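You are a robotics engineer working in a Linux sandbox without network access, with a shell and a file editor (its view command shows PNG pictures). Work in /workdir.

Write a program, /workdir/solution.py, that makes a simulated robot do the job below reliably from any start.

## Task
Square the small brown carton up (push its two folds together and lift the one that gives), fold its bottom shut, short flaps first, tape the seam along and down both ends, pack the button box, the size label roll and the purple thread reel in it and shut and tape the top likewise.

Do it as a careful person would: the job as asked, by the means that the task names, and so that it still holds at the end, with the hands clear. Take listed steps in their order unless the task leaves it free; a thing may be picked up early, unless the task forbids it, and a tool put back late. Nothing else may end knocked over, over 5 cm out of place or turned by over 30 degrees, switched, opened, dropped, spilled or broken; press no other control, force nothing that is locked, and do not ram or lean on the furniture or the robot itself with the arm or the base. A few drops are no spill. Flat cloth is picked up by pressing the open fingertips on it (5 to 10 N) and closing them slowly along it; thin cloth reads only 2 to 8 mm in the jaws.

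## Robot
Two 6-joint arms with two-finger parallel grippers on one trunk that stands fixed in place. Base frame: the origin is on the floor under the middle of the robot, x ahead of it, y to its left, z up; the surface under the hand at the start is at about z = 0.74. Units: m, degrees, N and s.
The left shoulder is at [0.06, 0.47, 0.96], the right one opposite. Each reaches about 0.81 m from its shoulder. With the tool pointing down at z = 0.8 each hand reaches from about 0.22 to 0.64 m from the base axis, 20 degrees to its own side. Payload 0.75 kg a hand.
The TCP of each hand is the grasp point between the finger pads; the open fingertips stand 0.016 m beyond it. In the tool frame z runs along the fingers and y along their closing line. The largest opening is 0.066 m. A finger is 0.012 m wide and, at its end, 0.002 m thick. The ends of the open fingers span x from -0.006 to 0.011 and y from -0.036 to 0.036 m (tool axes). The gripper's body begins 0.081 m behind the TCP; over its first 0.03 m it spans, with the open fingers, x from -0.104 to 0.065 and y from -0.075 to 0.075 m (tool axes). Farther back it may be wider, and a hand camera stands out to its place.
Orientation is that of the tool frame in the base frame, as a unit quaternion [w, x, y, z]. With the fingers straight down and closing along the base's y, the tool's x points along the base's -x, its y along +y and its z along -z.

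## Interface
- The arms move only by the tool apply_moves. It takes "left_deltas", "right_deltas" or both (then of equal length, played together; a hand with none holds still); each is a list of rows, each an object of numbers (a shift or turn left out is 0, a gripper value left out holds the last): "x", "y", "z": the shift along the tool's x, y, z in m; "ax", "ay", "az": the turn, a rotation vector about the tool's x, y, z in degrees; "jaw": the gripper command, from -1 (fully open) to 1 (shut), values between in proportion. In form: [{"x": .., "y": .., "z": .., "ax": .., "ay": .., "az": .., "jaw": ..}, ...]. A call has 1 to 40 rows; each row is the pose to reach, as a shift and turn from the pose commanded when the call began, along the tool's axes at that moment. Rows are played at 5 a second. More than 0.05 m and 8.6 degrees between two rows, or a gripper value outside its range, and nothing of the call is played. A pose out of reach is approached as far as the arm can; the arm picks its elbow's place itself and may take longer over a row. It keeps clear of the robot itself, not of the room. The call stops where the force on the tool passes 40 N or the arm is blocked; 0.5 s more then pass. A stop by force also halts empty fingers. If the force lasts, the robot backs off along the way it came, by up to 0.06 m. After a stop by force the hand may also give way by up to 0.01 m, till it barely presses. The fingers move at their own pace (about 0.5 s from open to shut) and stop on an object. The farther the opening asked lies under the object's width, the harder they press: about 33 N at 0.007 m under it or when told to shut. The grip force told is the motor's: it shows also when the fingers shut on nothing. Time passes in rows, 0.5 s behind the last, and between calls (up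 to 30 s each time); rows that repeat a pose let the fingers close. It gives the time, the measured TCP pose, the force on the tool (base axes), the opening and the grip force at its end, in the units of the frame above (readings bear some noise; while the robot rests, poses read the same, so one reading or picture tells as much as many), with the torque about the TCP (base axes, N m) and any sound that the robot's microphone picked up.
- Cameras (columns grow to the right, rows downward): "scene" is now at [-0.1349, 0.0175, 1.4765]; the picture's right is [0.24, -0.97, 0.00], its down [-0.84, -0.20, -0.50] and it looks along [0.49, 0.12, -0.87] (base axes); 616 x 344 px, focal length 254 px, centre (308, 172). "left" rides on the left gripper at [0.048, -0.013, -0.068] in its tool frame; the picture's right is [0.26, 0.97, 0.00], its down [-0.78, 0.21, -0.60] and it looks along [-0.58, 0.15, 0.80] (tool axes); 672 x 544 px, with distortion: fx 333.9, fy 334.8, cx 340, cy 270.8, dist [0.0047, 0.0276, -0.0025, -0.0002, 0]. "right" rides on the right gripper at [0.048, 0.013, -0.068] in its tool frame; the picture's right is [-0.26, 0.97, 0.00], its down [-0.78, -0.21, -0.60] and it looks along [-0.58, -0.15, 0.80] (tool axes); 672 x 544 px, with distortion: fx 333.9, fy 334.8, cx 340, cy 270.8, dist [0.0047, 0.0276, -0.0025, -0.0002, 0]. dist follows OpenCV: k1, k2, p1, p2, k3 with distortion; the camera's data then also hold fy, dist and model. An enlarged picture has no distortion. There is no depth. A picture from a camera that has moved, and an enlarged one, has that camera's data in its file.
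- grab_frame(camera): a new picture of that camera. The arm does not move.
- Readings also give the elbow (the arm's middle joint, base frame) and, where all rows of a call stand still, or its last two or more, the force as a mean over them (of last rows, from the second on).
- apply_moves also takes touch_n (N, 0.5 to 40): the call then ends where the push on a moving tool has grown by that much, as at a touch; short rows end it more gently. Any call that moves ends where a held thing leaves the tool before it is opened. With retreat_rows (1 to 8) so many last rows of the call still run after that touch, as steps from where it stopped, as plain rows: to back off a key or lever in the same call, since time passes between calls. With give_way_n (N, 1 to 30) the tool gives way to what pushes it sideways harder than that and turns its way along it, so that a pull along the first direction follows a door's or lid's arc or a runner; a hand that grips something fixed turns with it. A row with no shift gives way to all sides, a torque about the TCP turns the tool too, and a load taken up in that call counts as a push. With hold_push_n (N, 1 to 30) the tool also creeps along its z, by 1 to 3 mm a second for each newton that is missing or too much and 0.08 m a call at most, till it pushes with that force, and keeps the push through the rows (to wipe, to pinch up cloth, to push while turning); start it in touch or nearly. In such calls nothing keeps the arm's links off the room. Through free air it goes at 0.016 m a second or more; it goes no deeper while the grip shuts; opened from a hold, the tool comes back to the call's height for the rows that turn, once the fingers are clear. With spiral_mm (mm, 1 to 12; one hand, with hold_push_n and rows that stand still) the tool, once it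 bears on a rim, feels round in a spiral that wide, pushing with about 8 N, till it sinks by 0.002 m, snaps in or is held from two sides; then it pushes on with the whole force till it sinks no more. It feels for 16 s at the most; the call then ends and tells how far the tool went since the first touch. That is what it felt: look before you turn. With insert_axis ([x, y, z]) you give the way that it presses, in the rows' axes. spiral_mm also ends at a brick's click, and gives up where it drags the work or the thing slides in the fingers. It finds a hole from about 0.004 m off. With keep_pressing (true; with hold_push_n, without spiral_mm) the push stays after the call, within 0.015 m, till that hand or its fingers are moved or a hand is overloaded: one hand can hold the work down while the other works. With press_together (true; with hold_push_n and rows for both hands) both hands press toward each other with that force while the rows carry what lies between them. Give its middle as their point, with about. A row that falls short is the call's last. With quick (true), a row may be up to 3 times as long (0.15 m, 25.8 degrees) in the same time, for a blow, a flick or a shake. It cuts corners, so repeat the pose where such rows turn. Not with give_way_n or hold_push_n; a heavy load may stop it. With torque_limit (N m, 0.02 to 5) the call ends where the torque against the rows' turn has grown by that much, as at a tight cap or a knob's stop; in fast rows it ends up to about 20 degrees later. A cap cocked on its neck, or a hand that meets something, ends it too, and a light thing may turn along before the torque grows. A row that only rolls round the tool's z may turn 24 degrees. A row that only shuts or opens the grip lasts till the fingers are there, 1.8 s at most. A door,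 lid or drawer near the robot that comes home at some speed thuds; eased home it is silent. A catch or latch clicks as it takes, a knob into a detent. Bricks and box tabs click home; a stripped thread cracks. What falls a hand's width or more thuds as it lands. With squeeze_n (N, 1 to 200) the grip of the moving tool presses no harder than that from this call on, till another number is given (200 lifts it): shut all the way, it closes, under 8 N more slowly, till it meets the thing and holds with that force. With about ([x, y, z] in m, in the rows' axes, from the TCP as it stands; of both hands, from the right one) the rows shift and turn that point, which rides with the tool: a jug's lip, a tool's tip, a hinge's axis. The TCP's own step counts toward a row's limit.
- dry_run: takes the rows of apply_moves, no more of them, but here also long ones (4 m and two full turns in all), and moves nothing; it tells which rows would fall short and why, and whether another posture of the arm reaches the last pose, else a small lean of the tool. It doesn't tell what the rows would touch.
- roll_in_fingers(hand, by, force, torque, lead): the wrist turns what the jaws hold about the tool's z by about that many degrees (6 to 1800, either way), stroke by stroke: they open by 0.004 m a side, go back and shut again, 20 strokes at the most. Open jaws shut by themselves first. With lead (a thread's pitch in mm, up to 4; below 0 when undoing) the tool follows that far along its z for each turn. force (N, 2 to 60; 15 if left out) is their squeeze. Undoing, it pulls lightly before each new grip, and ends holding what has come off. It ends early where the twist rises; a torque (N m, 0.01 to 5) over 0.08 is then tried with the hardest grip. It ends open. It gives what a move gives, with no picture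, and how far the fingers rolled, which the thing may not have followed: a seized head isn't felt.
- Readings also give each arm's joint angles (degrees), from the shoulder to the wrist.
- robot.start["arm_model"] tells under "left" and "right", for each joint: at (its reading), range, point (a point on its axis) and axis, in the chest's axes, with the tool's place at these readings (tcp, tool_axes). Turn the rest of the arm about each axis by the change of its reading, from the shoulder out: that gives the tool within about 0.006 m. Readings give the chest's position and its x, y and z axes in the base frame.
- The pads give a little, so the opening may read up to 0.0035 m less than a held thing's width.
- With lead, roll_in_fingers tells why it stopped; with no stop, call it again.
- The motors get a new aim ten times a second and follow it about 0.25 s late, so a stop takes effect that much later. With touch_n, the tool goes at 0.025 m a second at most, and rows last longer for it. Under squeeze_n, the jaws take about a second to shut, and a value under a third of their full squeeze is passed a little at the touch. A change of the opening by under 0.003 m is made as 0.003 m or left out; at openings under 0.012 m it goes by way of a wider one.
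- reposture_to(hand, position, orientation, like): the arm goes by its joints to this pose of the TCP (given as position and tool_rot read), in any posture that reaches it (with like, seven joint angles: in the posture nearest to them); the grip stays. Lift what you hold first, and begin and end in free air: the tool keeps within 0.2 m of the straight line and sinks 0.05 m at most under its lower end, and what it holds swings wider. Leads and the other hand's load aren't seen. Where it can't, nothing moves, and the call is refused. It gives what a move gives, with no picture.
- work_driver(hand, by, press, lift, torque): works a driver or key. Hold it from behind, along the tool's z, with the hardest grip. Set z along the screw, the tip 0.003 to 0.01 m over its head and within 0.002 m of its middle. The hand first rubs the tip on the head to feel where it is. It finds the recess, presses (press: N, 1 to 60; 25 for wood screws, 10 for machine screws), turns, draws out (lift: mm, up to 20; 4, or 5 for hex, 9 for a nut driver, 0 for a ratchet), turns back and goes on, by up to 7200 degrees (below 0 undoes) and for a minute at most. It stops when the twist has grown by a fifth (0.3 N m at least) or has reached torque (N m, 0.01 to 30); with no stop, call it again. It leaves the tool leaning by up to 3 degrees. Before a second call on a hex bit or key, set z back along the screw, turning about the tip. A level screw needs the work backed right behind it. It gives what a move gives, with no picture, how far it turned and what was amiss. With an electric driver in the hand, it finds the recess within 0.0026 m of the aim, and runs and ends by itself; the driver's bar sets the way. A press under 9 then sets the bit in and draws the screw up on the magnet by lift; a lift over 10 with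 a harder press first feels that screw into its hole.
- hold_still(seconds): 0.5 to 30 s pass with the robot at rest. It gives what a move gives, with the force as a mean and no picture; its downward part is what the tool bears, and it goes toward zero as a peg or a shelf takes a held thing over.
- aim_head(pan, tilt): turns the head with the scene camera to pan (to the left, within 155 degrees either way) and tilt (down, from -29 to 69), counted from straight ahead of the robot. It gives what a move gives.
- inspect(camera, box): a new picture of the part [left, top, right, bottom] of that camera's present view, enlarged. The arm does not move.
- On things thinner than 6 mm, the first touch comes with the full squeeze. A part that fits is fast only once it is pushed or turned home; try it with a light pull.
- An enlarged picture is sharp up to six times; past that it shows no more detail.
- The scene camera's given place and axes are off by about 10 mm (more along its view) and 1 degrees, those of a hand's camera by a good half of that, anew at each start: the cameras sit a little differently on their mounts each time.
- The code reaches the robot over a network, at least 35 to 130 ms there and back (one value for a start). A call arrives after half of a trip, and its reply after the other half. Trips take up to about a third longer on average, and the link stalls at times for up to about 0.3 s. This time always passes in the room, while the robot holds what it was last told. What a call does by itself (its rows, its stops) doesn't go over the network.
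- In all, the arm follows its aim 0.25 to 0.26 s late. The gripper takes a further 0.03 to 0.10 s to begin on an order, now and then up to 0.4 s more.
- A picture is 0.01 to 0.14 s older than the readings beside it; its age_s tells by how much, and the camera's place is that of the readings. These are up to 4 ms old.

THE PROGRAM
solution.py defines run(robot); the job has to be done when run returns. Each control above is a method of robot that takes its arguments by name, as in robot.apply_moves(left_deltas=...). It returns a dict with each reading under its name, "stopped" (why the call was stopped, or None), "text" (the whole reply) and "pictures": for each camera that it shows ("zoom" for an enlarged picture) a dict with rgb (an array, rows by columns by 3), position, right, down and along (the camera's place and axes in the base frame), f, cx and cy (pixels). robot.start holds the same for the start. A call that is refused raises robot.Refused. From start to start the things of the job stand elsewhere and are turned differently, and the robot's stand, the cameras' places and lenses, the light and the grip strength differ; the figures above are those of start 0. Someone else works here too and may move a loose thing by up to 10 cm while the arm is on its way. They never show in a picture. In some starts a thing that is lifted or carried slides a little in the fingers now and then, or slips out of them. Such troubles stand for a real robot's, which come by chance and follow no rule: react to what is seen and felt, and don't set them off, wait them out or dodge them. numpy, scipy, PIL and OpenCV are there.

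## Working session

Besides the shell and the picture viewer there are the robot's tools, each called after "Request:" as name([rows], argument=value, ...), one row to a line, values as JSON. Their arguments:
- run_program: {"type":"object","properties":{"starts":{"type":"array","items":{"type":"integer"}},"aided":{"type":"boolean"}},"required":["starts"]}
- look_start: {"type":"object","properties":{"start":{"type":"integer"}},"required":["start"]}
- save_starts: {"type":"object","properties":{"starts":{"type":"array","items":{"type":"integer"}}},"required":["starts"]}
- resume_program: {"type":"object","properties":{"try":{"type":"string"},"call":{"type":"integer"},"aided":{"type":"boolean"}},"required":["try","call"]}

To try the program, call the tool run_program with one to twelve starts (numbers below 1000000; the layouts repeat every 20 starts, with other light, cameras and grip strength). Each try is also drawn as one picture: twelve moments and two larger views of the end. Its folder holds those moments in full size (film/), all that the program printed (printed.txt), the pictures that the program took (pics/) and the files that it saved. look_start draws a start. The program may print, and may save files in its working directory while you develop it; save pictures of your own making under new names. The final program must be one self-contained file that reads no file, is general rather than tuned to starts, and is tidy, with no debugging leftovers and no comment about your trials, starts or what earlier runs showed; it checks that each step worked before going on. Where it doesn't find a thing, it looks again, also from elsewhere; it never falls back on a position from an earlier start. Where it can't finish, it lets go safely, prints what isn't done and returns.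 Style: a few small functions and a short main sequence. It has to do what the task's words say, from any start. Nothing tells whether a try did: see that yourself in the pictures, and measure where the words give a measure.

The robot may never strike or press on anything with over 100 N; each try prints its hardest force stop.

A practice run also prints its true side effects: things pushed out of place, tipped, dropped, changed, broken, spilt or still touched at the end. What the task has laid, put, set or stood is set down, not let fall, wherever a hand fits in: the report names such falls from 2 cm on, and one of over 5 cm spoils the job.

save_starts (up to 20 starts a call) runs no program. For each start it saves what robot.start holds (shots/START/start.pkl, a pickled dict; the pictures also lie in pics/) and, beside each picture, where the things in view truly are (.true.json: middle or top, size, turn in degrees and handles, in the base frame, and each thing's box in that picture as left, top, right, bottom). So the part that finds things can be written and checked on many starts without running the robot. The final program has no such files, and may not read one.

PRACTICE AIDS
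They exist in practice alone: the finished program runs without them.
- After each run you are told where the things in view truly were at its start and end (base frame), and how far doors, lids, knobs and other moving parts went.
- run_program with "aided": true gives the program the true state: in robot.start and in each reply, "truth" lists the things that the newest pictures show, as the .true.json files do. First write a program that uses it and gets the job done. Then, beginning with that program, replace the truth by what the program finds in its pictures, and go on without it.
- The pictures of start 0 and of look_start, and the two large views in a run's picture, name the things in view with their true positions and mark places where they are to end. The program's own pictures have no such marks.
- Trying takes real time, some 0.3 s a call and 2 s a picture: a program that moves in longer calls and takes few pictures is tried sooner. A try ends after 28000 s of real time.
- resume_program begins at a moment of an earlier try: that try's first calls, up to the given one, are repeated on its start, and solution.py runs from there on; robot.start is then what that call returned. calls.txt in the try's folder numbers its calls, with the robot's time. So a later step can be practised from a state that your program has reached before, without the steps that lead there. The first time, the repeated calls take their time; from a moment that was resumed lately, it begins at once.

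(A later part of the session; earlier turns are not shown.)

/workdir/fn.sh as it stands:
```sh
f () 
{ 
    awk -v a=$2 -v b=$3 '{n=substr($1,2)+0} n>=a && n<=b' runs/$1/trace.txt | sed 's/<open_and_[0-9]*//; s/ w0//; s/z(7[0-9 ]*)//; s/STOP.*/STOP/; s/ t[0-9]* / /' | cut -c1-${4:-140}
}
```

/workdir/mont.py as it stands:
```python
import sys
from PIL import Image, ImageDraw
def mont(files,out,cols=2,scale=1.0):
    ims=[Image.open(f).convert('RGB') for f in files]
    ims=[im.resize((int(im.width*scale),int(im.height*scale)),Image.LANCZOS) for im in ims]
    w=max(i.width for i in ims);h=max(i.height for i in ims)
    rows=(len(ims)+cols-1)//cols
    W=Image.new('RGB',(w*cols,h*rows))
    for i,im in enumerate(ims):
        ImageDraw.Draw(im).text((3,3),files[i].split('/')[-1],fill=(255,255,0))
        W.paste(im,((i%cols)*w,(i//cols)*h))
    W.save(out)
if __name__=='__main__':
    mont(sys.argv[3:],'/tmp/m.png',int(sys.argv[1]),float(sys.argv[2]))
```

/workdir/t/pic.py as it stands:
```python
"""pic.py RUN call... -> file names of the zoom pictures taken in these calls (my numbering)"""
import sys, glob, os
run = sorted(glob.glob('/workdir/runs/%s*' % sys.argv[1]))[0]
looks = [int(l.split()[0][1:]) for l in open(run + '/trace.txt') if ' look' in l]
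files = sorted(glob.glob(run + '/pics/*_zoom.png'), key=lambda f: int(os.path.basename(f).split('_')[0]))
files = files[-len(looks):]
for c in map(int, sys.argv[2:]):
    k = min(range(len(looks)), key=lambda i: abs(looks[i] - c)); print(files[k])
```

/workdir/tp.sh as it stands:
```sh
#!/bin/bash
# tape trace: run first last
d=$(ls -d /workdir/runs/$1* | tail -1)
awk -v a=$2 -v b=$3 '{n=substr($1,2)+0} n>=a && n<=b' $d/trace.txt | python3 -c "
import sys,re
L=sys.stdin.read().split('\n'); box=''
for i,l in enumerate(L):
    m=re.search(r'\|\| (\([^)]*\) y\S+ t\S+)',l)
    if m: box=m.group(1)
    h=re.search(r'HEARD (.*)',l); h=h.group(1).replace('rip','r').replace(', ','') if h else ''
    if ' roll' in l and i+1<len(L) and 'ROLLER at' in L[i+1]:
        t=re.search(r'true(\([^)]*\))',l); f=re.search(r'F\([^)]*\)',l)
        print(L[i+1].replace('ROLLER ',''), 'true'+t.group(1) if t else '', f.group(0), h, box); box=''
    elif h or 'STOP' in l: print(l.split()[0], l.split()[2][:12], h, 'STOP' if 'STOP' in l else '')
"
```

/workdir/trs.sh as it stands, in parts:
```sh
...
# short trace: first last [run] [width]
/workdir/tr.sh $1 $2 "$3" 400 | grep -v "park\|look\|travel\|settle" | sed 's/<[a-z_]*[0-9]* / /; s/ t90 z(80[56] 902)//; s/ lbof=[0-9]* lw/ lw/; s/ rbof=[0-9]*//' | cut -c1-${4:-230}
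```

```bash
cd /workdir && . ./fn.sh; ./tp.sh 089_start13 301 345;  ./tp.sh 089_start13 420 436; ./tp.sh 089_start13 715 735;  grep "|L.*hold_down1297\|hold_down1297<hold_shut" runs/089_start*/trace.txt | sed 's/runs.089_//; s/.trace.txt//; s/t[0-9]* hold_down[^ ]*//; s/w66//; s/t90 z([^)]*)//; s/lw=[0-9]*//' | cut -c1-175
```

```text
#325 at(126 -2 -69) cmd(130 -55) true(124 2 -69) F(2 0 0)  (394 -103 854) y149 t90
#329 at(108 2 -56) cmd(88 -55) true(112 5 -58) F(15 0 -3)  (394 -103 854) y149 t90
#330 at(104 1 -51) cmd(85 -49) true(111 4 -55) F(6 -3 -10)  
#331 at(101 1 -48) cmd(81 -45) true(112 4 -52) F(9 -2 -9)  
#332 at(98 0 -34) cmd(78 -30) true(112 3 -40) F(7 -2 -11) r 
#333 at(96 0 -12) cmd(75 -8) true(112 1 -19) F(7 -4 -11) r 
#334 at(89 0 32) cmd(68 32) true(100 1 28) F(17 1 1) r (394 -102 854) y149 t90
#335 at(87 5 12) cmd(68 -2) true(102 5 8) F(12 0 7)  (387 -98 854) y149 t90
#336 at(47 5 12) cmd(-5 -4) true(103 2 9) F(19 -2 6)  (384 -97 854) y149 t90
#338 let_up1315<t snap 
#339 at(-15 0 -3) cmd(-20 -4) true(111 -59 -6) F(10 6 0)  (338 2 855) y140 t90
#423 at(124 -3 -68) cmd(130 -55) true(122 1 -66) F(0 0 1)  (394 -102 854) y147 t90
#426 at(109 0 -57) cmd(88 -55) true(112 3 -58) F(16 -1 -3)  
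#427 at(105 -1 -52) cmd(86 -49) true(111 0 -55) F(6 -2 -11)  
#428 at(104 -1 -47) cmd(82 -45) true(111 1 -50) F(9 -2 -7)  
#429 at(102 -1 -35) cmd(81 -30) true(110 2 -37) F(6 -3 -10) r 
#430 at(101 1 -13) cmd(79 -8) true(112 3 -17) F(6 -3 -10) rr 
#431 at(92 -3 29) cmd(68 32) true(104 0 26) F(18 2 0)  (394 -102 854) y147 t90
#432 at(90 2 11) cmd(68 -2) true(103 4 8) F(12 0 6)  (391 -100 854) y147 t90
#433 at(61 2 11) cmd(-5 -5) true(102 4 10) F(20 -5 6)  (388 -99 854) y147 t90
#436 at(-17 -2 -5) cmd(-20 -5) true(111 -49 -7) F(8 7 0)  (341 2 854) y136 t90
#724 at(128 -1 -69) cmd(130 -55) true(125 3 -68) F(1 -1 0)  (395 -104 854) y146 t90
#727 at(108 0 -56) cmd(88 -55) true(110 2 -57) F(15 0 -3)  
#728 at(104 0 -53) cmd(85 -49) true(112 1 -56) F(6 -2 -11)  (395 -104 854) y146 t90
#729 at(102 0 -49) cmd(81 -45) true(112 0 -52) F(6 -2 -10)  
#730 at(100 0 -33) cmd(79 -30) true(111 1 -37) F(5 -2 -10) r (395 -104 854) y146 t90
#731 at(98 -1 -13) cmd(77 -8) true(112 -1 -18) F(7 -3 -10)  
#732 at(134 -167 54) cmd(135 50) true(140 -166 52) F(10 1 0) rsnap (395 -103 854) y146 t90
#734 at(130 5 -57) cmd(130 -55) true(128 6 -58) F(8 2 -2)  
start1:#259  |L (283 -121 914) e(-13 -15 41) F(-4 4 21)  || (389 -76 854) y145  babof=71 fbof=84 lbof=90  rbof=89
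start1:#358  |L (311 -133 908) e(5 -11 35) F(1 -1 16) 
start1:#425  |L (312 -130 908) e(5 -8 35) F(2 -4 15)  || (393 -98 854) y143  babof=90 fbof=90 lbof=91  rbof=90
start1:#492  |L (313 -128 908) e(7 -6 35) F(1 -3 16) 
start1:#764  |L (277 -124 851) e(-12 -21 40) F(-5 6 22)  || (382 -77 790) y-38  babof=90 batf=70 fbof=90 ftf=84 lbof=90 ltf=89  rbof=90 rtf=89
start1:#866  |L (299 -131 845) e(4 -10 34) F(-2 3 16)  || (382 -92 790) y-34  babof=90 batf=90 fbof=90 ftf=90 lbof=90 ltf=90  rbof=90 rtf=90
start12:#316  |L (364 -99 914) e(5 -9 41) F(1 -2 18)  || (427 -59 854) y150  babof=90 fbof=90 ftf=3 lbof=90  rbof=90
start12:#382  |L (365 -99 914) e(7 -9 41) F(2 -4 18) 
start12:#823  |L (363 -110 850) e(6 -10 39) F(1 -3 18)  || (426 -74 790) y-35  babof=90 batf=90 fbof=90 ftf=90 lbof=90 ltf=90  rbof=90 rtf=90
start12:#897  |L (362 -109 850) e(7 -11 40) F(2 -3 18) 
start12:#1015  |L (362 -109 850) e(7 -11 40) F(-3 3 20) 
start12:#1088  |L (363 -112 850) e(7 -14 40) F(0 -1 21) 
start13:#323  |L (306 -152 917) e(-8 -17 44) F(-2 1 19)  || (394 -103 854) y149  babof=69 fbof=81 ftf=2 lbof=89  rbof=89
start13:#421  |L (307 -152 916) e(-8 -16 43) F(-2 0 19)  || (394 -102 854) y147  babof=68 fbof=80 lbof=89  rbof=89
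start13:#528  |L (306 -149 916) e(-10 -15 43) F(-4 2 19)  || (394 -105 854) y145  babof=70 fbof=81 lbof=89  rbof=89
start13:#626  |L (300 -147 916) e(-8 -16 43) F(-1 0 20)  || (387 -101 854) y146  babof=70 batf=2 fbof=81 lbof=89  rbof=89
start13:#722  |L (307 -151 917) e(-8 -16 44) F(-2 -1 21)  || (395 -104 854) y146  babof=68 fbof=80 lbof=89  rbof=89
start2:#252  |L (302 -89 909) e(-8 -14 36) F(-4 2 19)  || (400 -48 854) y143  babof=73 fbof=88 lbof=90  rbof=89
start2:#351  |L (303 -102 909) e(-10 -16 36) F(-4 4 20)  || (399 -58 854) y144  babof=73 batf=2 fbof=88 lbof=90  rbof=89
start2:#448  |L (307 -97 909) e(-7 -12 36) F(-3 3 18)  || (403 -55 854) y142  babof=73 fbof=88 lbof=90  rbof=89
start5:#265  |L (325 -150 912) e(9 -9 39) F(0 1 16)  || (327 -221 854) y-27  babof=90 batf=3 fbof=90 lbof=90  rbof=90
start7:#254  |L (352 -95 916) e(-10 -17 43) F(-6 4 23)  || (449 -54 854) y142  babof=71 fbof=84 lbof=89  rbof=89
start7:#389  |L (345 -97 917) e(-11 -16 44) F(-5 2 22)  || (441 -50 854) y143  babof=68 fbof=82 ftf=6 lbof=89  rbof=89
start7:#502  |L (347 -96 916) e(-12 -16 43) F(-4 1 22)  || (443 -49 854) y144  babof=69 fbof=83 ftf=5 lbof=89  rbof=89
start7:#598  |L (352 -101 916) e(-8 -15 43) F(-2 1 22)  || (443 -50 854) y146  babof=72 fbof=84 ftf=6 lbof=89  rbof=89
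start7:#716  |L (362 -97 910) e(8 -7 37) F(2 -3 16)  || (431 -53 854) y154  babof=90 fbof=90 ftf=5 lbof=90  rbof=90
```

```bash
cd /workdir && . ./fn.sh; grep "box #" runs/089_start5/log.txt | tail -9; f 089_start5 482 505 200 | grep -v "travel\|settle\|park"| sed 's/babof=90//; s/fbof=90//; s/lbof=90//; s/rbof=90//'; grep "box #" runs/089_start7/log.txt | tail -5;  f 089_start7 784 810 200 | grep -v "travel\|settle\|park" | sed 's/babof=90//; s/fbof=90//; s/lbof=90//; s/rbof=90//'
```

```text
    box #406 (349 -164) yaw -28.0 angle 92.5 flaps [0. 0.] err (-2 0) 0.0 true angle 87.8
    box #420 (349 -164) yaw -28.0 angle 92.5 flaps [0. 0.] err (-2 0) 0.0 true angle 87.8
    box #432 (349 -164) yaw -28.1 angle 91.0 flaps [0. 0.] err (-2 0) -0.1 true angle 87.8
    box #433 (350 -164) yaw -27.9 angle 92.5 flaps [0. 0.] err (-2 0) 0.1 true angle 87.8
    box #458 (346 -154) yaw -21.8 angle 92.5 flaps [0. 0.] err (-1 0) 0.2 true angle 87.8
    box #483 (348 -159) yaw -17.0 angle 92.1 flaps [0. 0.] err (-3 1) 0.0 true angle 87.8
    box #495 (356 -166) yaw -27.4 angle 91.6 flaps [0. 0.] err (-3 1) -0.4 true angle 87.8
    box #506 (357 -166) yaw -27.6 angle 92.2 flaps [0. 0.] err (-2 1) 0.4 true angle 87.8
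    box #517 (356 -165) yaw -27.7 angle 91.8 flaps [0. 0.] err (-3 1) 0.3 true angle 87.8
#483 look390<see_box839
#486 set_in_pl1069<fold_long1159 |R (364 -98 862) e(-1 -3 -7) F(2 1 3) w50
#489 grip249<set_in_pl1071 |R (365 -95 870) e(-1 0 0) F(-4 -5 0) w2 || (345 -228 790) y168 t90     ltf=86 lw=88  rtf=86
#490 set_in_pl1072<fold_long1159 |R (384 -104 870) e(-1 1 1) F(1 1 3) w2 || (329 -227 791) y153 t90     ltf=86 lw=88  rtf=86
#491 grip249<set_in_pl1073 |R (384 -106 868) e(-1 -1 -2) F(-1 -1 1) w45 || (330 -227 791) y153 t90     ltf=86 lw=88  rtf=86
#492 set_in_pl1074<fold_long1159 |R (386 -105 939) e(0 0 -1) F(1 1 -5) w45
#495 look390<see_box839
#497 set_in_pl1069<fold_long1159 |R (385 -108 863) e(0 -2 -7) F(1 2 2) w50
#500 grip249<set_in_pl1071 |R (385 -104 871) e(0 2 2) F(-3 -4 0) w2 || (340 -231 791) y158 t90     ltf=86 lw=88  rtf=86
#501 set_in_pl1072<fold_long1159 |R (386 -104 872) e(0 1 2) F(1 1 4) w2 || (330 -227 791) y152 t90     ltf=86 lw=88  rtf=86
#502 grip249<set_in_pl1073 |R (384 -107 869) e(-2 -1 -1) F(-3 -3 1) w45 || (330 -227 791) y152 t90     ltf=86 lw=88  rtf=86
#503 set_in_pl1074<fold_long1159 |R (386 -105 939) e(0 1 0) F(0 1 -5) w45
    box #771 (399 -113) yaw -26.7 angle 87.5 flaps [90 90] err (1 0) -0.7 true angle 87.1
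    box #785 (403 -112) yaw -134.8 angle 92.3 flaps [0. 0.] err (0 -1) 0.2 true angle 87.0
    box #797 (405 -111) yaw -216.0 angle 94.2 flaps [0. 0.] err (0 -1) 0.0 true angle 87.0
    box #810 (403 -113) yaw -216.1 angle 94.3 flaps [0. 0.] err (0 -1) -0.1 true angle 87.0
    box #823 (403 -112) yaw -216.4 angle 95.3 flaps [0. 0.] err (0 -1) -0.4 true angle 87.0
#785 look390<see_box839
#787 set_in_pl1069<pack1559 |R (452 -161 863) e(0 -4 -6) F(2 0 4) w50
#790 grip249<set_in_pl1071 |R (452 -156 869) e(0 1 0) F(-7 -6 1) w2 || (356 -59 790) y42 t90     lw=87 
#791 set_in_pl1072<pack1559 |R (369 -165 872) e(1 2 2) F(3 1 5) w2 || (441 -54 792) y-36 t90     lw=87 
#792 grip249<set_in_pl1073 |R (368 -166 868) e(-1 1 -1) F(-4 -4 1) w45 || (442 -54 790) y-36 t90     lw=87 
#793 set_in_pl1074<pack1559 |R (368 -166 941) e(-1 1 2) F(-2 0 -4) w45
#797 look390<see_box839
#800 set_in_pl1069<pack1559 |R (369 -170 864) e(-1 -3 -6) F(2 0 4) w50
#803 grip249<set_in_pl1071 |R (371 -166 869) e(1 1 0) F(-2 -4 1) w2 || (447 -58 790) y-39 t90     lw=87 
#804 set_in_pl1072<pack1559 |R (369 -168 871) e(-1 0 1) F(1 2 3) w2 || (439 -56 790) y-36 t89     lw=87 
#805 grip249<set_in_pl1073 |R (370 -169 868) e(-1 -1 -1) F(-2 -4 1) w46 || (439 -56 790) y-36 t90     lw=87 
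#806 set_in_pl1074<pack1559 |R (371 -167 937) e(1 1 -2) F(-1 -1 -5) w46
#810 look390<see_box839
```

```bash
cd /workdir && . ./fn.sh; f 089_start2 494 561 170 | grep -v "travel\|settle\|park"| sed 's/lbof=[0-9]*//; s/rbof=[0-9]*//; s/lw=[0-9]*//; s/<slide_hom[0-9]*//; s/w66//'
```

```text
#494 look390<see_box839
#497 drag888 |R (401 -35 944) e(-1 -2 -8) F(3 1 4) 
#500 feel236<drag890 |R (403 -33 943) e(0 0 -2) F(14 19 4) 
#501 feel236<drag890 |R (402 -34 938) e(0 -1 -3) F(15 20 4) 
#502 feel236<drag890 |R (402 -34 934) e(0 -1 -4) F(15 19 4) 
#503 feel236<drag890 |R (402 -34 933) e(0 -1 -2) F(14 19 3) 
#504 feel236<drag890 |R (402 -34 930) e(0 -1 -1) F(14 19 3) 
#505 feel236<drag890 |R (402 -33 928) e(0 0 1) F(13 18 5)  || (431 23 854) y155 t90 z(806 902) babof=53 fbof=55   
#506 feel236<drag890 |R (402 -33 927) e(0 0 3) F(13 16 5)  || (430 23 854) y155 t90 z(806 902) babof=54 fbof=55   
#507 feel236<drag890 |R (403 -33 925) e(0 0 5) F(12 16 5)  || (430 23 854) y155 t90 z(806 902) babof=57 fbof=57   
#508 feel236<drag890 |R (403 -33 923) e(0 0 6) F(12 16 7)  || (430 23 854) y155 t90 z(806 902) babof=60 fbof=60   
#509 feel236<drag890 |R (402 -33 921) e(0 0 8) F(11 16 7)  || (430 23 854) y155 t90 z(806 902) babof=63 fbof=62   
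#510 feel236<drag890 |R (403 -33 919) e(1 1 9) F(10 14 8)  || (430 23 854) y155 t90 z(806 902) babof=66 fbof=65   
#511 feel236<drag890 |R (403 -32 917) e(1 1 10) F(11 14 7)  || (430 23 854) y155 t90 z(806 902) babof=69 fbof=67   
#512 feel236<drag890 |R (403 -32 915) e(1 1 12) F(10 14 9)  || (430 23 854) y155 t90 z(806 902) babof=72 fbof=69   
#513 feel236<drag890 |R (403 -32 913) e(1 1 14) F(10 12 10)  || (430 23 854) y155 t90 z(806 902) babof=75 fbof=72   
#514 feel236<drag890 |R (403 -32 910) e(1 1 14) F(10 12 11) w65 || (430 23 854) y155 t90 z(806 902) babof=79 fbof=76   
#515 feel236<drag890 |R (403 -32 910) e(1 1 17) F(0 -2 9) w65 || (430 23 854) y155 t90 z(806 902) babof=80 fbof=77   
#516 feel236<drag890 |R (404 -31 907) e(1 2 18) F(3 5 13) w65 || (430 23 854) y155 t90 z(806 902) babof=84 fbof=81   
#517 feel236<drag890 |R (404 -31 904) e(1 2 18) F(4 5 16) w64 || (431 23 854) y155 t90 z(806 902) babof=90 fbof=87   
#518 feel236<drag890 |R (404 -31 904) e(2 2 22) F(0 0 18) w65 || (431 24 854) y155 t90 z(806 902) babof=90 fbof=87   
#519 feel236<drag890 |R (404 -31 904) e(2 3 25) F(-1 -1 21) w65
#520 feel239<drag890 |R (402 -34 914) e(0 0 11) F(-5 -8 -1)  || (430 22 854) y155 t90 z(806 902) babof=72 fbof=71   
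#521 drag892 |R (360 -106 913) e(4 4 19) F(6 10 11)  || (403 -45 873) y148 t101 z(825 920) babof=72 batf=15 fbof=90   
#522 drag894 |R (357 -110 914) e(6 3 20) F(8 8 11)  || (402 -47 875) y148 t102 z(828 922) babof=69 batf=15 fbof=90   
#523 drag894 |R (357 -111 914) e(7 2 20) F(8 8 11)  || (401 -48 876) y148 t103 z(828 923) babof=69 batf=15 fbof=90   
#524 drag895 |R (355 -114 967) e(-1 -3 0) F(-1 0 -5)  || (427 -5 854) y148 t90 z(806 902) babof=53 batf=5 fbof=53   
#528 look390<see_box839
#531 drag888 |R (391 -60 942) e(-1 -3 -10) F(13 15 2) 
#534 feel236<drag890 |R (391 -57 946) e(0 0 1) F(9 11 3) 
#535 feel236<drag890 |R (391 -56 943) e(-1 1 1) F(10 11 3) 
#536 feel236<drag890 |R (391 -56 941) e(0 1 3) F(9 12 3) 
#537 feel236<drag890 |R (391 -56 937) e(0 1 3) F(9 12 3) 
#538 feel236<drag890 |R (392 -55 936) e(0 2 5) F(7 9 3) 
#539 feel236<drag890 |R (391 -55 931) e(0 1 4) F(8 10 2) 
#540 feel236<drag890 |R (391 -55 928) e(0 2 4) F(9 12 4)  || (427 -5 854) y148 t90 z(806 902) babof=55 batf=5 fbof=54   
#541 feel236<drag890 |R (392 -55 926) e(0 2 6) F(6 9 6)  || (427 -5 854) y148 t90 z(806 902) babof=57 batf=5 fbof=55   
#542 feel236<drag890 |R (392 -55 921) e(0 1 4) F(7 9 7)  || (427 -5 854) y148 t90 z(806 902) babof=62 batf=5 fbof=61   
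#543 feel236<drag890 |R (391 -55 918) e(0 2 5) F(-5 -7 5)  || (427 -5 854) y148 t90 z(806 902) babof=66 batf=5 fbof=65   
#544 feel236<drag890 |R (392 -55 918) e(0 2 8) F(1 3 9)  || (428 -5 854) y148 t90 z(806 902) babof=67 batf=5 fbof=66   
#545 feel236<drag890 |R (392 -54 915) e(1 3 9) F(3 4 10)  || (428 -5 854) y148 t90 z(806 902) babof=72 batf=5 fbof=69   
#546 feel236<drag890 |R (392 -54 913) e(1 3 10) F(2 3 10) w65 || (428 -5 854) y148 t90 z(806 902) babof=75 batf=5 fbof=72   
#547 feel236<drag890 |R (393 -54 911) e(1 3 12) F(2 2 11) w65 || (428 -5 854) y148 t90 z(806 902) babof=77 batf=5 fbof=75   
#548 feel236<drag890 |R (392 -54 907) e(1 3 11) F(5 5 12) w65 || (428 -5 854) y148 t90 z(806 902) babof=84 batf=5 fbof=82   
#549 feel236<drag890 |R (393 -53 906) e(1 3 14) F(3 2 14) w65 || (428 -5 854) y148 t90 z(806 902) babof=85 batf=4 fbof=83   
#550 feel236<drag890 |R (393 -54 904) e(1 3 15) F(4 3 14) w65 || (428 -5 854) y148 t90 z(806 902) babof=90 batf=4 fbof=89   
#551 feel236<drag890 |R (393 -53 903) e(1 4 18) F(5 5 17) w65 || (428 -4 854) y148 t90 z(806 902) babof=90 batf=4 fbof=89   
#552 feel236<drag890 |R (394 -52 904) e(2 5 22) F(4 6 20) w65 || (429 -3 854) y148 t90 z(806 902) babof=90 batf=3 fbof=88 ftf=2   
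#553 feel239<drag890 |R (392 -55 914) e(0 2 11) F(-6 -6 0)  || (427 -5 854) y148 t90 z(806 902) babof=73 batf=5 fbof=71   
#554 drag892 |R (360 -104 913) e(5 6 19) F(8 8 11)  || (407 -41 874) y148 t102 z(827 922) babof=69 batf=15 fbof=90   
#555 drag894 |R (356 -110 913) e(5 5 20) F(8 9 10)  || (406 -43 876) y148 t103 z(829 923) babof=64 batf=14 fbof=90   
#556 drag894 |R (355 -111 913) e(5 5 20) F(8 8 11)  || (405 -44 876) y148 t103 z(829 924) babof=64 batf=14 fbof=90   
#557 drag895 |R (354 -110 967) e(-2 0 0) F(-1 -1 -5)  || (433 1 854) y148 t90 z(806 902) babof=53 batf=5 fbof=53   
#561 look390<see_box839
```

```bash
cd /workdir && ./tp.sh 089_start12 316 340; echo; ./tp.sh 089_start12 824 865;  echo; ./tp.sh 089_start12 1089 1130; python3 t/pic.py 089_start12 $(grep -B1 "TAPE shows" runs/089_start12/log.txt | grep -o "box #[0-9]*" | tr -d 'box #' | awk '{print $1+1}')
```

```text
#318 at(126 -5 -76) cmd(130 -55) true(121 -5 -73) F(19 5 -2)  (427 -59 854) y150 t90
#322 at(110 2 -57) cmd(88 -55) true(112 2 -58) F(21 3 -2)  (427 -59 854) y150 t90
#323 at(108 -1 -54) cmd(87 -49) true(111 -2 -55) F(9 -2 -8)  
#324 at(106 -1 -51) cmd(85 -45) true(112 -2 -53) F(5 -3 -11)  
#325 at(105 0 -37) cmd(83 -30) true(112 0 -40) F(5 -2 -11) r 
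#326 at(104 1 -14) cmd(82 -8) true(111 0 -17) F(-9 -7 -11) rr 
#327 at(71 3 30) cmd(68 32) true(70 2 29) F(19 7 3)  
#328 at(70 9 14) cmd(68 -2) true(63 6 15) F(14 6 9) snapr 
#329 at(11 8 14) cmd(-5 -2) true(4 4 15) F(13 5 7) rr (427 -60 854) y150 t90
#330 let_up1314<t r 
#332 at(-14 9 15) cmd(-20 -2) true(-20 6 15) F(8 5 7) r 
#340 at(-113 11 11) cmd(-115 5) true(-116 9 10) F(-2 -6 -6) rr (426 -61 854) y150 t90

#825 at(127 -4 -68) cmd(130 -55) true(119 -6 -66) F(3 0 0)  
#829 at(111 3 -56) cmd(88 -55) true(112 1 -58) F(18 1 -5) r 
#830 at(110 1 -54) cmd(88 -49) true(113 2 -57) F(4 -2 -11)  
#831 at(110 1 -50) cmd(87 -45) true(110 1 -52) F(3 -4 -11)  
#832 at(109 1 -35) cmd(87 -30) true(112 1 -38) F(4 -4 -11) snapr 
#833 at(109 1 -13) cmd(86 -8) true(112 1 -16) F(4 -2 -10)  
#834 at(73 2 30) cmd(68 32) true(69 -1 30) F(16 5 -2) r 
#835 at(71 13 9) cmd(68 -2) true(57 5 13) F(8 3 10) r 
#836 at(10 10 10) cmd(-5 -7) true(-3 -2 13) F(10 3 6) rrr 
#839 at(-11 12 12) cmd(-20 -7) true(-21 -3 14) F(8 6 7) r 
#846 at(-107 9 8) cmd(-115 5) true(-114 -16 12) F(-1 -1 -7) rr 
#848 at(-127 13 7) cmd(-132 8) true(-132 -14 7) F(0 -14 -4)  
#849 at(-132 12 -24) cmd(-137 -24) true(-136 -16 -23) F(0 2 1)  
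#850 at(-100 14 -26) cmd(-88 -24) true(-114 -16 -32) F(-4 16 -5)  
#851 at(-95 14 -28) cmd(-78 -26) true(-115 -14 -39) F(-5 16 -5) snap 
#852 at(-95 16 -36) cmd(-73 -35) true(-114 -13 -46) F(-6 7 1)  
#853 at(-96 17 -47) cmd(-73 -48) true(-115 -13 -59) F(-7 5 3)  
#854 at(-146 1 58) cmd(-150 60) true(-165 -14 53) F(0 1 -11)  

#1090 at(126 -4 -69) cmd(130 -55) true(118 -4 -67) F(3 1 1)  
#1094 at(111 3 -55) cmd(88 -55) true(111 3 -56) F(18 1 -5) r (426 -74 790) y-35 t90
#1095 at(109 1 -52) cmd(88 -49) true(110 1 -54) F(5 -2 -10)  
#1096 at(108 1 -48) cmd(86 -45) true(111 0 -50) F(7 -2 -10)  
#1097 at(106 1 -34) cmd(85 -30) true(111 1 -37) F(4 -3 -11) snapr 
#1098 at(104 2 -12) cmd(83 -8) true(110 0 -16) F(4 -2 -12) r 
#1099 at(71 3 31) cmd(68 32) true(66 2 30) F(16 6 -1)  
#1100 at(70 12 10) cmd(68 -2) true(60 6 13) F(9 4 9) r 
#1101 at(15 9 11) cmd(-5 -6) true(5 3 13) F(11 1 5) rr 
#1102 let_up1314<t r 
#1104 at(-12 12 13) cmd(-20 -6) true(-21 2 14) F(8 6 6) r 
#1113 at(-109 9 11) cmd(-115 5) true(-117 1 11) F(-1 -6 -8) rr (426 -73 790) y-35 t90
#1115 at(-127 14 9) cmd(-132 8) true(-131 1 6) F(0 -14 -5)  
#1116 at(-133 14 -21) cmd(-137 -24) true(-134 1 -24) F(-1 2 0)  
#1117 at(-101 13 -26) cmd(-88 -24) true(-112 5 -36) F(-4 15 -6) r 
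#1118 at(-97 15 -26) cmd(-79 -26) true(-112 7 -39) F(-5 16 -4) r (426 -74 790) y-35 t90
#1119 at(-97 16 -32) cmd(-75 -35) true(-114 8 -46) F(-6 4 2)  
#1120 at(-98 17 -47) cmd(-75 -48) true(-113 8 -60) F(-6 3 1) snapr 
#1121 at(-146 2 59) cmd(-150 60) true(-168 -2 52) F(0 0 -11) snap 
/workdir/runs/089_start12/pics/496_zoom.png
/workdir/runs/089_start12/pics/941_zoom.png
/workdir/runs/089_start12/pics/1034_zoom.png
/workdir/runs/089_start12/pics/1135_zoom.png
/workdir/runs/089_start12/pics/1211_zoom.png
```

```bash
cd /workdir && grep "box #" runs/089_start12/log.txt | awk '{n=substr($2,2)+0} n>=800 || (n>290 && n<445)' | cut -c1-100; python3 mont.py 2 0.9 runs/089_start12/pics/{941,1034,1135,1211}_zoom.png
```

```text
    box #294 (401 -116) yaw -30.5 angle 87.5 flaps [46. 52.] err (10 1) -0.5 true angle 87.9
    box #296 (401 -116) yaw -30.6 angle 87.5 flaps [46. 50.] err (10 1) -0.6 true angle 87.9
    box #310 (401 -116) yaw -30.5 angle 87.5 flaps [45. 52.] err (10 1) -0.5 true angle 87.9
    box #317 (401 -115) yaw -30.3 angle 87.5 flaps [90 90] err (10 0) -0.3 true angle 87.9
    box #361 (401 -115) yaw -30.6 angle 87.5 flaps [86. 84.] err (10 1) -0.6 true angle 87.9
    box #376 (401 -115) yaw -30.6 angle 87.5 flaps [80. 82.] err (10 1) -0.6 true angle 87.9
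    box #383 (401 -115) yaw -30.6 angle 87.5 flaps [90 90] err (10 1) -0.6 true angle 87.9
    box #394 (401 -115) yaw -30.5 angle 87.5 flaps [90 90] err (10 1) -0.5 true angle 87.9
    box #443 (401 -116) yaw -30.6 angle 87.5 flaps [90 90] err (11 2) -0.6 true angle 87.9
    box #800 (397 -128) yaw -35.0 angle 92.5 flaps [44. 52.] err (8 2) -0.0 true angle 88.4
    box #802 (397 -128) yaw -35.1 angle 92.5 flaps [45. 51.] err (8 2) -0.1 true angle 88.4
    box #817 (397 -128) yaw -35.1 angle 92.5 flaps [45. 51.] err (8 2) -0.1 true angle 88.4
    box #824 (396 -127) yaw -35.2 angle 92.5 flaps [90 90] err (7 2) -0.2 true angle 88.4
    box #875 (396 -127) yaw -35.1 angle 92.5 flaps [90 90] err (7 2) -0.1 true angle 88.4
    box #877 (396 -127) yaw -35.1 angle 92.5 flaps [84. 79.] err (7 2) -0.1 true angle 88.4
    box #891 (396 -127) yaw -35.1 angle 92.5 flaps [82. 77.] err (7 2) -0.1 true angle 88.4
    box #898 (396 -127) yaw -35.1 angle 92.5 flaps [90 90] err (7 3) -0.1 true angle 88.4
    box #967 (396 -127) yaw -35.2 angle 92.5 flaps [90 90] err (7 2) -0.2 true angle 88.4
    box #969 (396 -127) yaw -35.1 angle 92.5 flaps [ 84. 108.] err (7 2) -0.1 true angle 88.4
    box #994 (396 -127) yaw -35.2 angle 92.5 flaps [84. 79.] err (7 2) -0.2 true angle 88.4
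    box #1009 (396 -127) yaw -35.1 angle 92.5 flaps [84. 77.] err (7 2) -0.1 true angle 88.4
    box #1016 (396 -127) yaw -35.1 angle 92.5 flaps [90 90] err (7 3) -0.1 true angle 88.4
    box #1066 (396 -127) yaw -35.2 angle 92.5 flaps [90 90] err (7 2) -0.2 true angle 88.3
    box #1068 (396 -127) yaw -35.2 angle 92.5 flaps [84. 79.] err (7 2) -0.2 true angle 88.3
    box #1082 (396 -127) yaw -35.2 angle 92.5 flaps [84. 77.] err (7 2) -0.2 true angle 88.3
    box #1089 (396 -127) yaw -35.2 angle 92.5 flaps [90 90] err (7 3) -0.2 true angle 88.3
    box #1141 (396 -127) yaw -35.2 angle 92.5 flaps [90 90] err (7 2) -0.2 true angle 88.3
```

View /tmp/m.png

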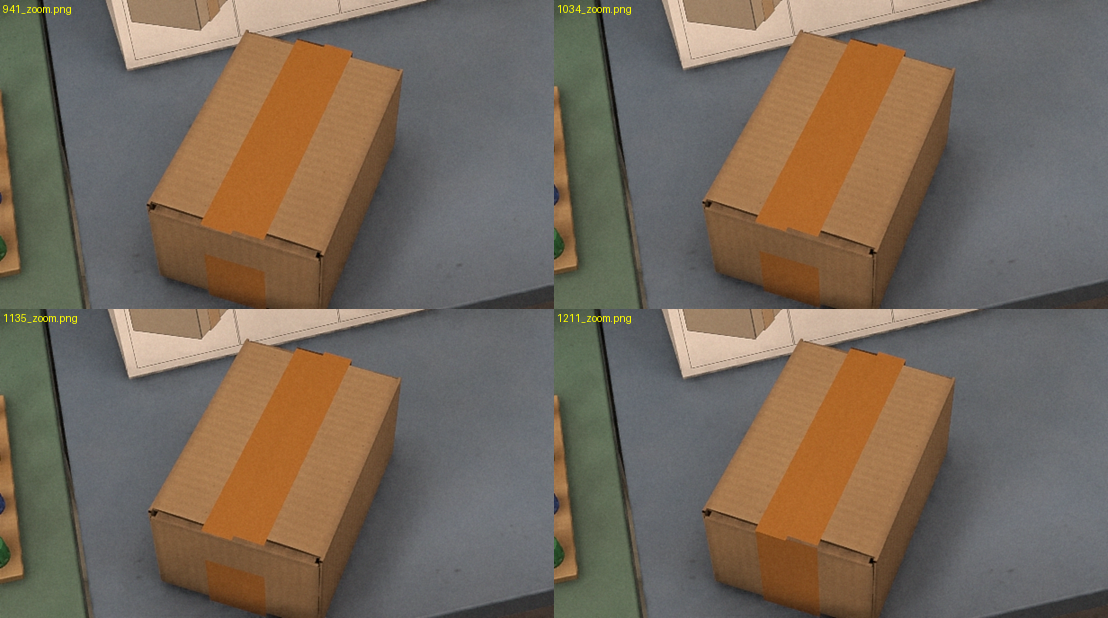

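```bash
cd /workdir && cat t/across.py; ls runs | tail -40 | tr '\n' ' '
```

```text
"""per tape pass: believed / hand-in-true-frame / true across of the roller at each stage"""
import sys,re,glob
for d in sorted(sum((glob.glob('/workdir/runs/%s*'%a) for a in sys.argv[1:]),[])):
    T=open(d+'/trace.txt').read().split('\n'); print(d[14:]); out=''
    for i,l in enumerate(T):
        if 'see_grip' in l and 'look' in l and out: print('  ',out); out=''
        g=re.match(r'#(\d+) ROLLER at\((\S+) (\S+) (\S+)\) cmd\((\S+) (\S+)\)',l)
        if not g: continue
        n,a,c,z,ca,cz=map(int,g.groups())
        t=re.search(r'est\((\S+) (\S+) (\S+)\) true\((\S+) (\S+) (\S+)\)',T[i-1])
        tag='far' if cz==-30 and ca>0 else 'top0' if ca==68 and cz==-2 else 'mid' if ca==-5 else 'end' if ca==-115 else 'near' if cz==-48 and ca==-88 else None
        if t and tag: out+='%s%s %d/%s/%s  '%(tag,'#%d'%n if not out else '',c,t.group(2),t.group(5))
    print('  ',out)
```

```bash
cd /workdir && sed -i "s/cz==-48 and ca==-88/cz==-48 and -100<ca<0/" t/across.py && python3 t/across.py 082 085 086 087 089_start12 089_start5 089_start7 | cut -c1-150; grep -h GRIP runs/087*/log.txt runs/082*/log.txt | tr '\n' ' '
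```

```text
082_start21
   far#216 0/-3/-1  top0 7/3/4  mid 11/6/5  end 6/1/-4  near 10/5/-3  
   far#495 1/-6/-4  top0 7/1/1  mid 10/5/2  end 5/0/-5  near 10/5/-6  
082_start25
   
082_start27
   
082_start33
   far#402 0/-12/-20  far -3/-18/-24  far 1/-17/-24  
   far#470 -4/2/-2  top0 9/12/4  mid 6/6/-3  end 6/1/-10  near 11/7/-15  
   far#537 -2/-13/-15  far -5/-16/-16  far -6/-22/-22  
   far#619 -2/-11/-10  far -7/-17/-16  far -7/-18/-20  
   far#690 -5/-15/-13  far -7/-16/-14  far -7/-18/-20  
   far#759 -6/-17/-13  far -7/-19/-17  far -11/-21/-21  
085_start33
   
086_start33
   
087_start42
   
087_start44
   far#250 1/9/-1  top0 7/14/4  mid 10/17/7  end 9/15/4  near 12/18/4  
   far#320 2/10/2  top0 5/12/6  mid 9/15/7  end 8/15/1  near 13/21/4  
   far#598 4/11/3  top0 7/13/4  mid 11/17/4  end 9/15/1  near 15/21/2  
087_start45
   far#346 0/-1/-3  top0 12/11/4  mid 9/10/3  end 14/16/0  near 16/17/0  
   far#606 2/1/5  top0 16/16/8  mid 11/11/6  end 13/15/-9  near 33/50/-5  
   far#678 -5/-5/-5  far -12/-12/-42  far -4/-3/-46  
   far#759 -1/-3/-1  far -10/-11/-38  far -4/-5/-43  
087_start47
   
087_start48
   far#257 1/8/4  top0 15/21/18  mid 9/15/13  end 13/17/12  near 16/23/10  
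   far#530 2/7/5  top0 13/17/14  mid 11/15/13  end 10/12/1  near 16/19/0  
087_start53
   far#337 1/10/2  top0 10/20/4  mid -1/30/25  end 8/-27/-29  near 48/4/-12  
   far#438 12/19/28  far 11/19/25  far 14/22/29  
   
089_start12
   far#325 0/5/0  top0 9/14/6  mid 8/14/4  end 11/18/9  
   far#391 0/5/-1  far -2/3/-3  top0 8/14/6  mid 5/11/1  end 8/15/6  near 16/23/5  
   far#832 1/6/1  top0 13/19/5  mid 10/16/-2  end 9/16/-16  near 17/23/-13  
   far#906 1/7/0  top0 14/20/6  mid 11/17/3  end 10/17/-15  near 17/23/-14  
   far#1024 0/6/-2  top0 11/17/4  mid 9/15/-3  end 8/14/-15  near 17/24/-11  
   far#1097 1/6/1  top0 12/18/6  mid 9/15/3  end 9/15/1  near 17/23/8  
   
089_start5
   far#275 1/-1/2  top0 17/15/11  mid 9/10/8  end 13/15/6  near 18/18/-2  
   
089_start7
   far#263 3/3/-4  top0 12/13/3  mid 12/13/3  end 11/-51/-69  
   far#399 2/2/-4  top0 14/13/3  mid 10/10/3  end 10/-24/-34  
   far#512 0/0/-7  top0 11/11/2  mid 9/10/0  end 9/-12/-22  
   far#607 2/3/1  top0 14/13/2  mid 8/8/4  end 10/-21/-29  
   far#725 -2/-3/-7  top0 4/4/0  mid 2/2/-2  end 7/8/-2  near 16/17/5  
   
    GRIP ('(3 0 0)', array([ 0. , -8.3,  0. ]))     GRIP ('(-2 0 0)', array([ 0. , -7.3,  0. ]))     GRIP ('(2 0 0)', array([ 0. , -7.9,  0. ]))     GRIP ('(8 0 0)', array([  0. , -15.8,   0. ]))     GRIP ('(9 0 0)', array([  0. , -12.2,   0. ]))     GRIP ('(3 0 0)', array([  0. , -11.1,   0. ]))     GRIP ('(7 0 0)', array([  0. , -11.2,   0. ]))     GRIP ('(13 0 0)', array([ 0. , -6.4,  0. ]))     GRIP ('(16 0 0)', array([ 0. , -8.3,  0. ]))     GRIP ('(18 0 0)', array([  0. , -10.3,   0. ]))     GRIP None     GRIP ('(15 0 0)', array([0. , 0.1, 0. ]))     GRIP None     GRIP None     GRIP None     GRIP ('(7 0 0)', array([  0., -15.,   0.]))     GRIP ('(6 0 0)', array([  0. , -14.9,   0. ]))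     GRIP ('(14 0 0)', array([  0. , -15.4,   0. ]))     GRIP ('(16 0 0)', array([  0. , -13.1,   0. ]))     GRIP ('(13 0 0)', array([  0. , -16.1,   0. ]))     GRIP ('(15 0 0)', array([  0. , -11.9,   0. ]))     GRIP ('(15 0 0)', array([  0. , -10.5,   0. ]))     GRIP ('(15 0 0)', array([ 0. , -9.3,  0. ])) 
```

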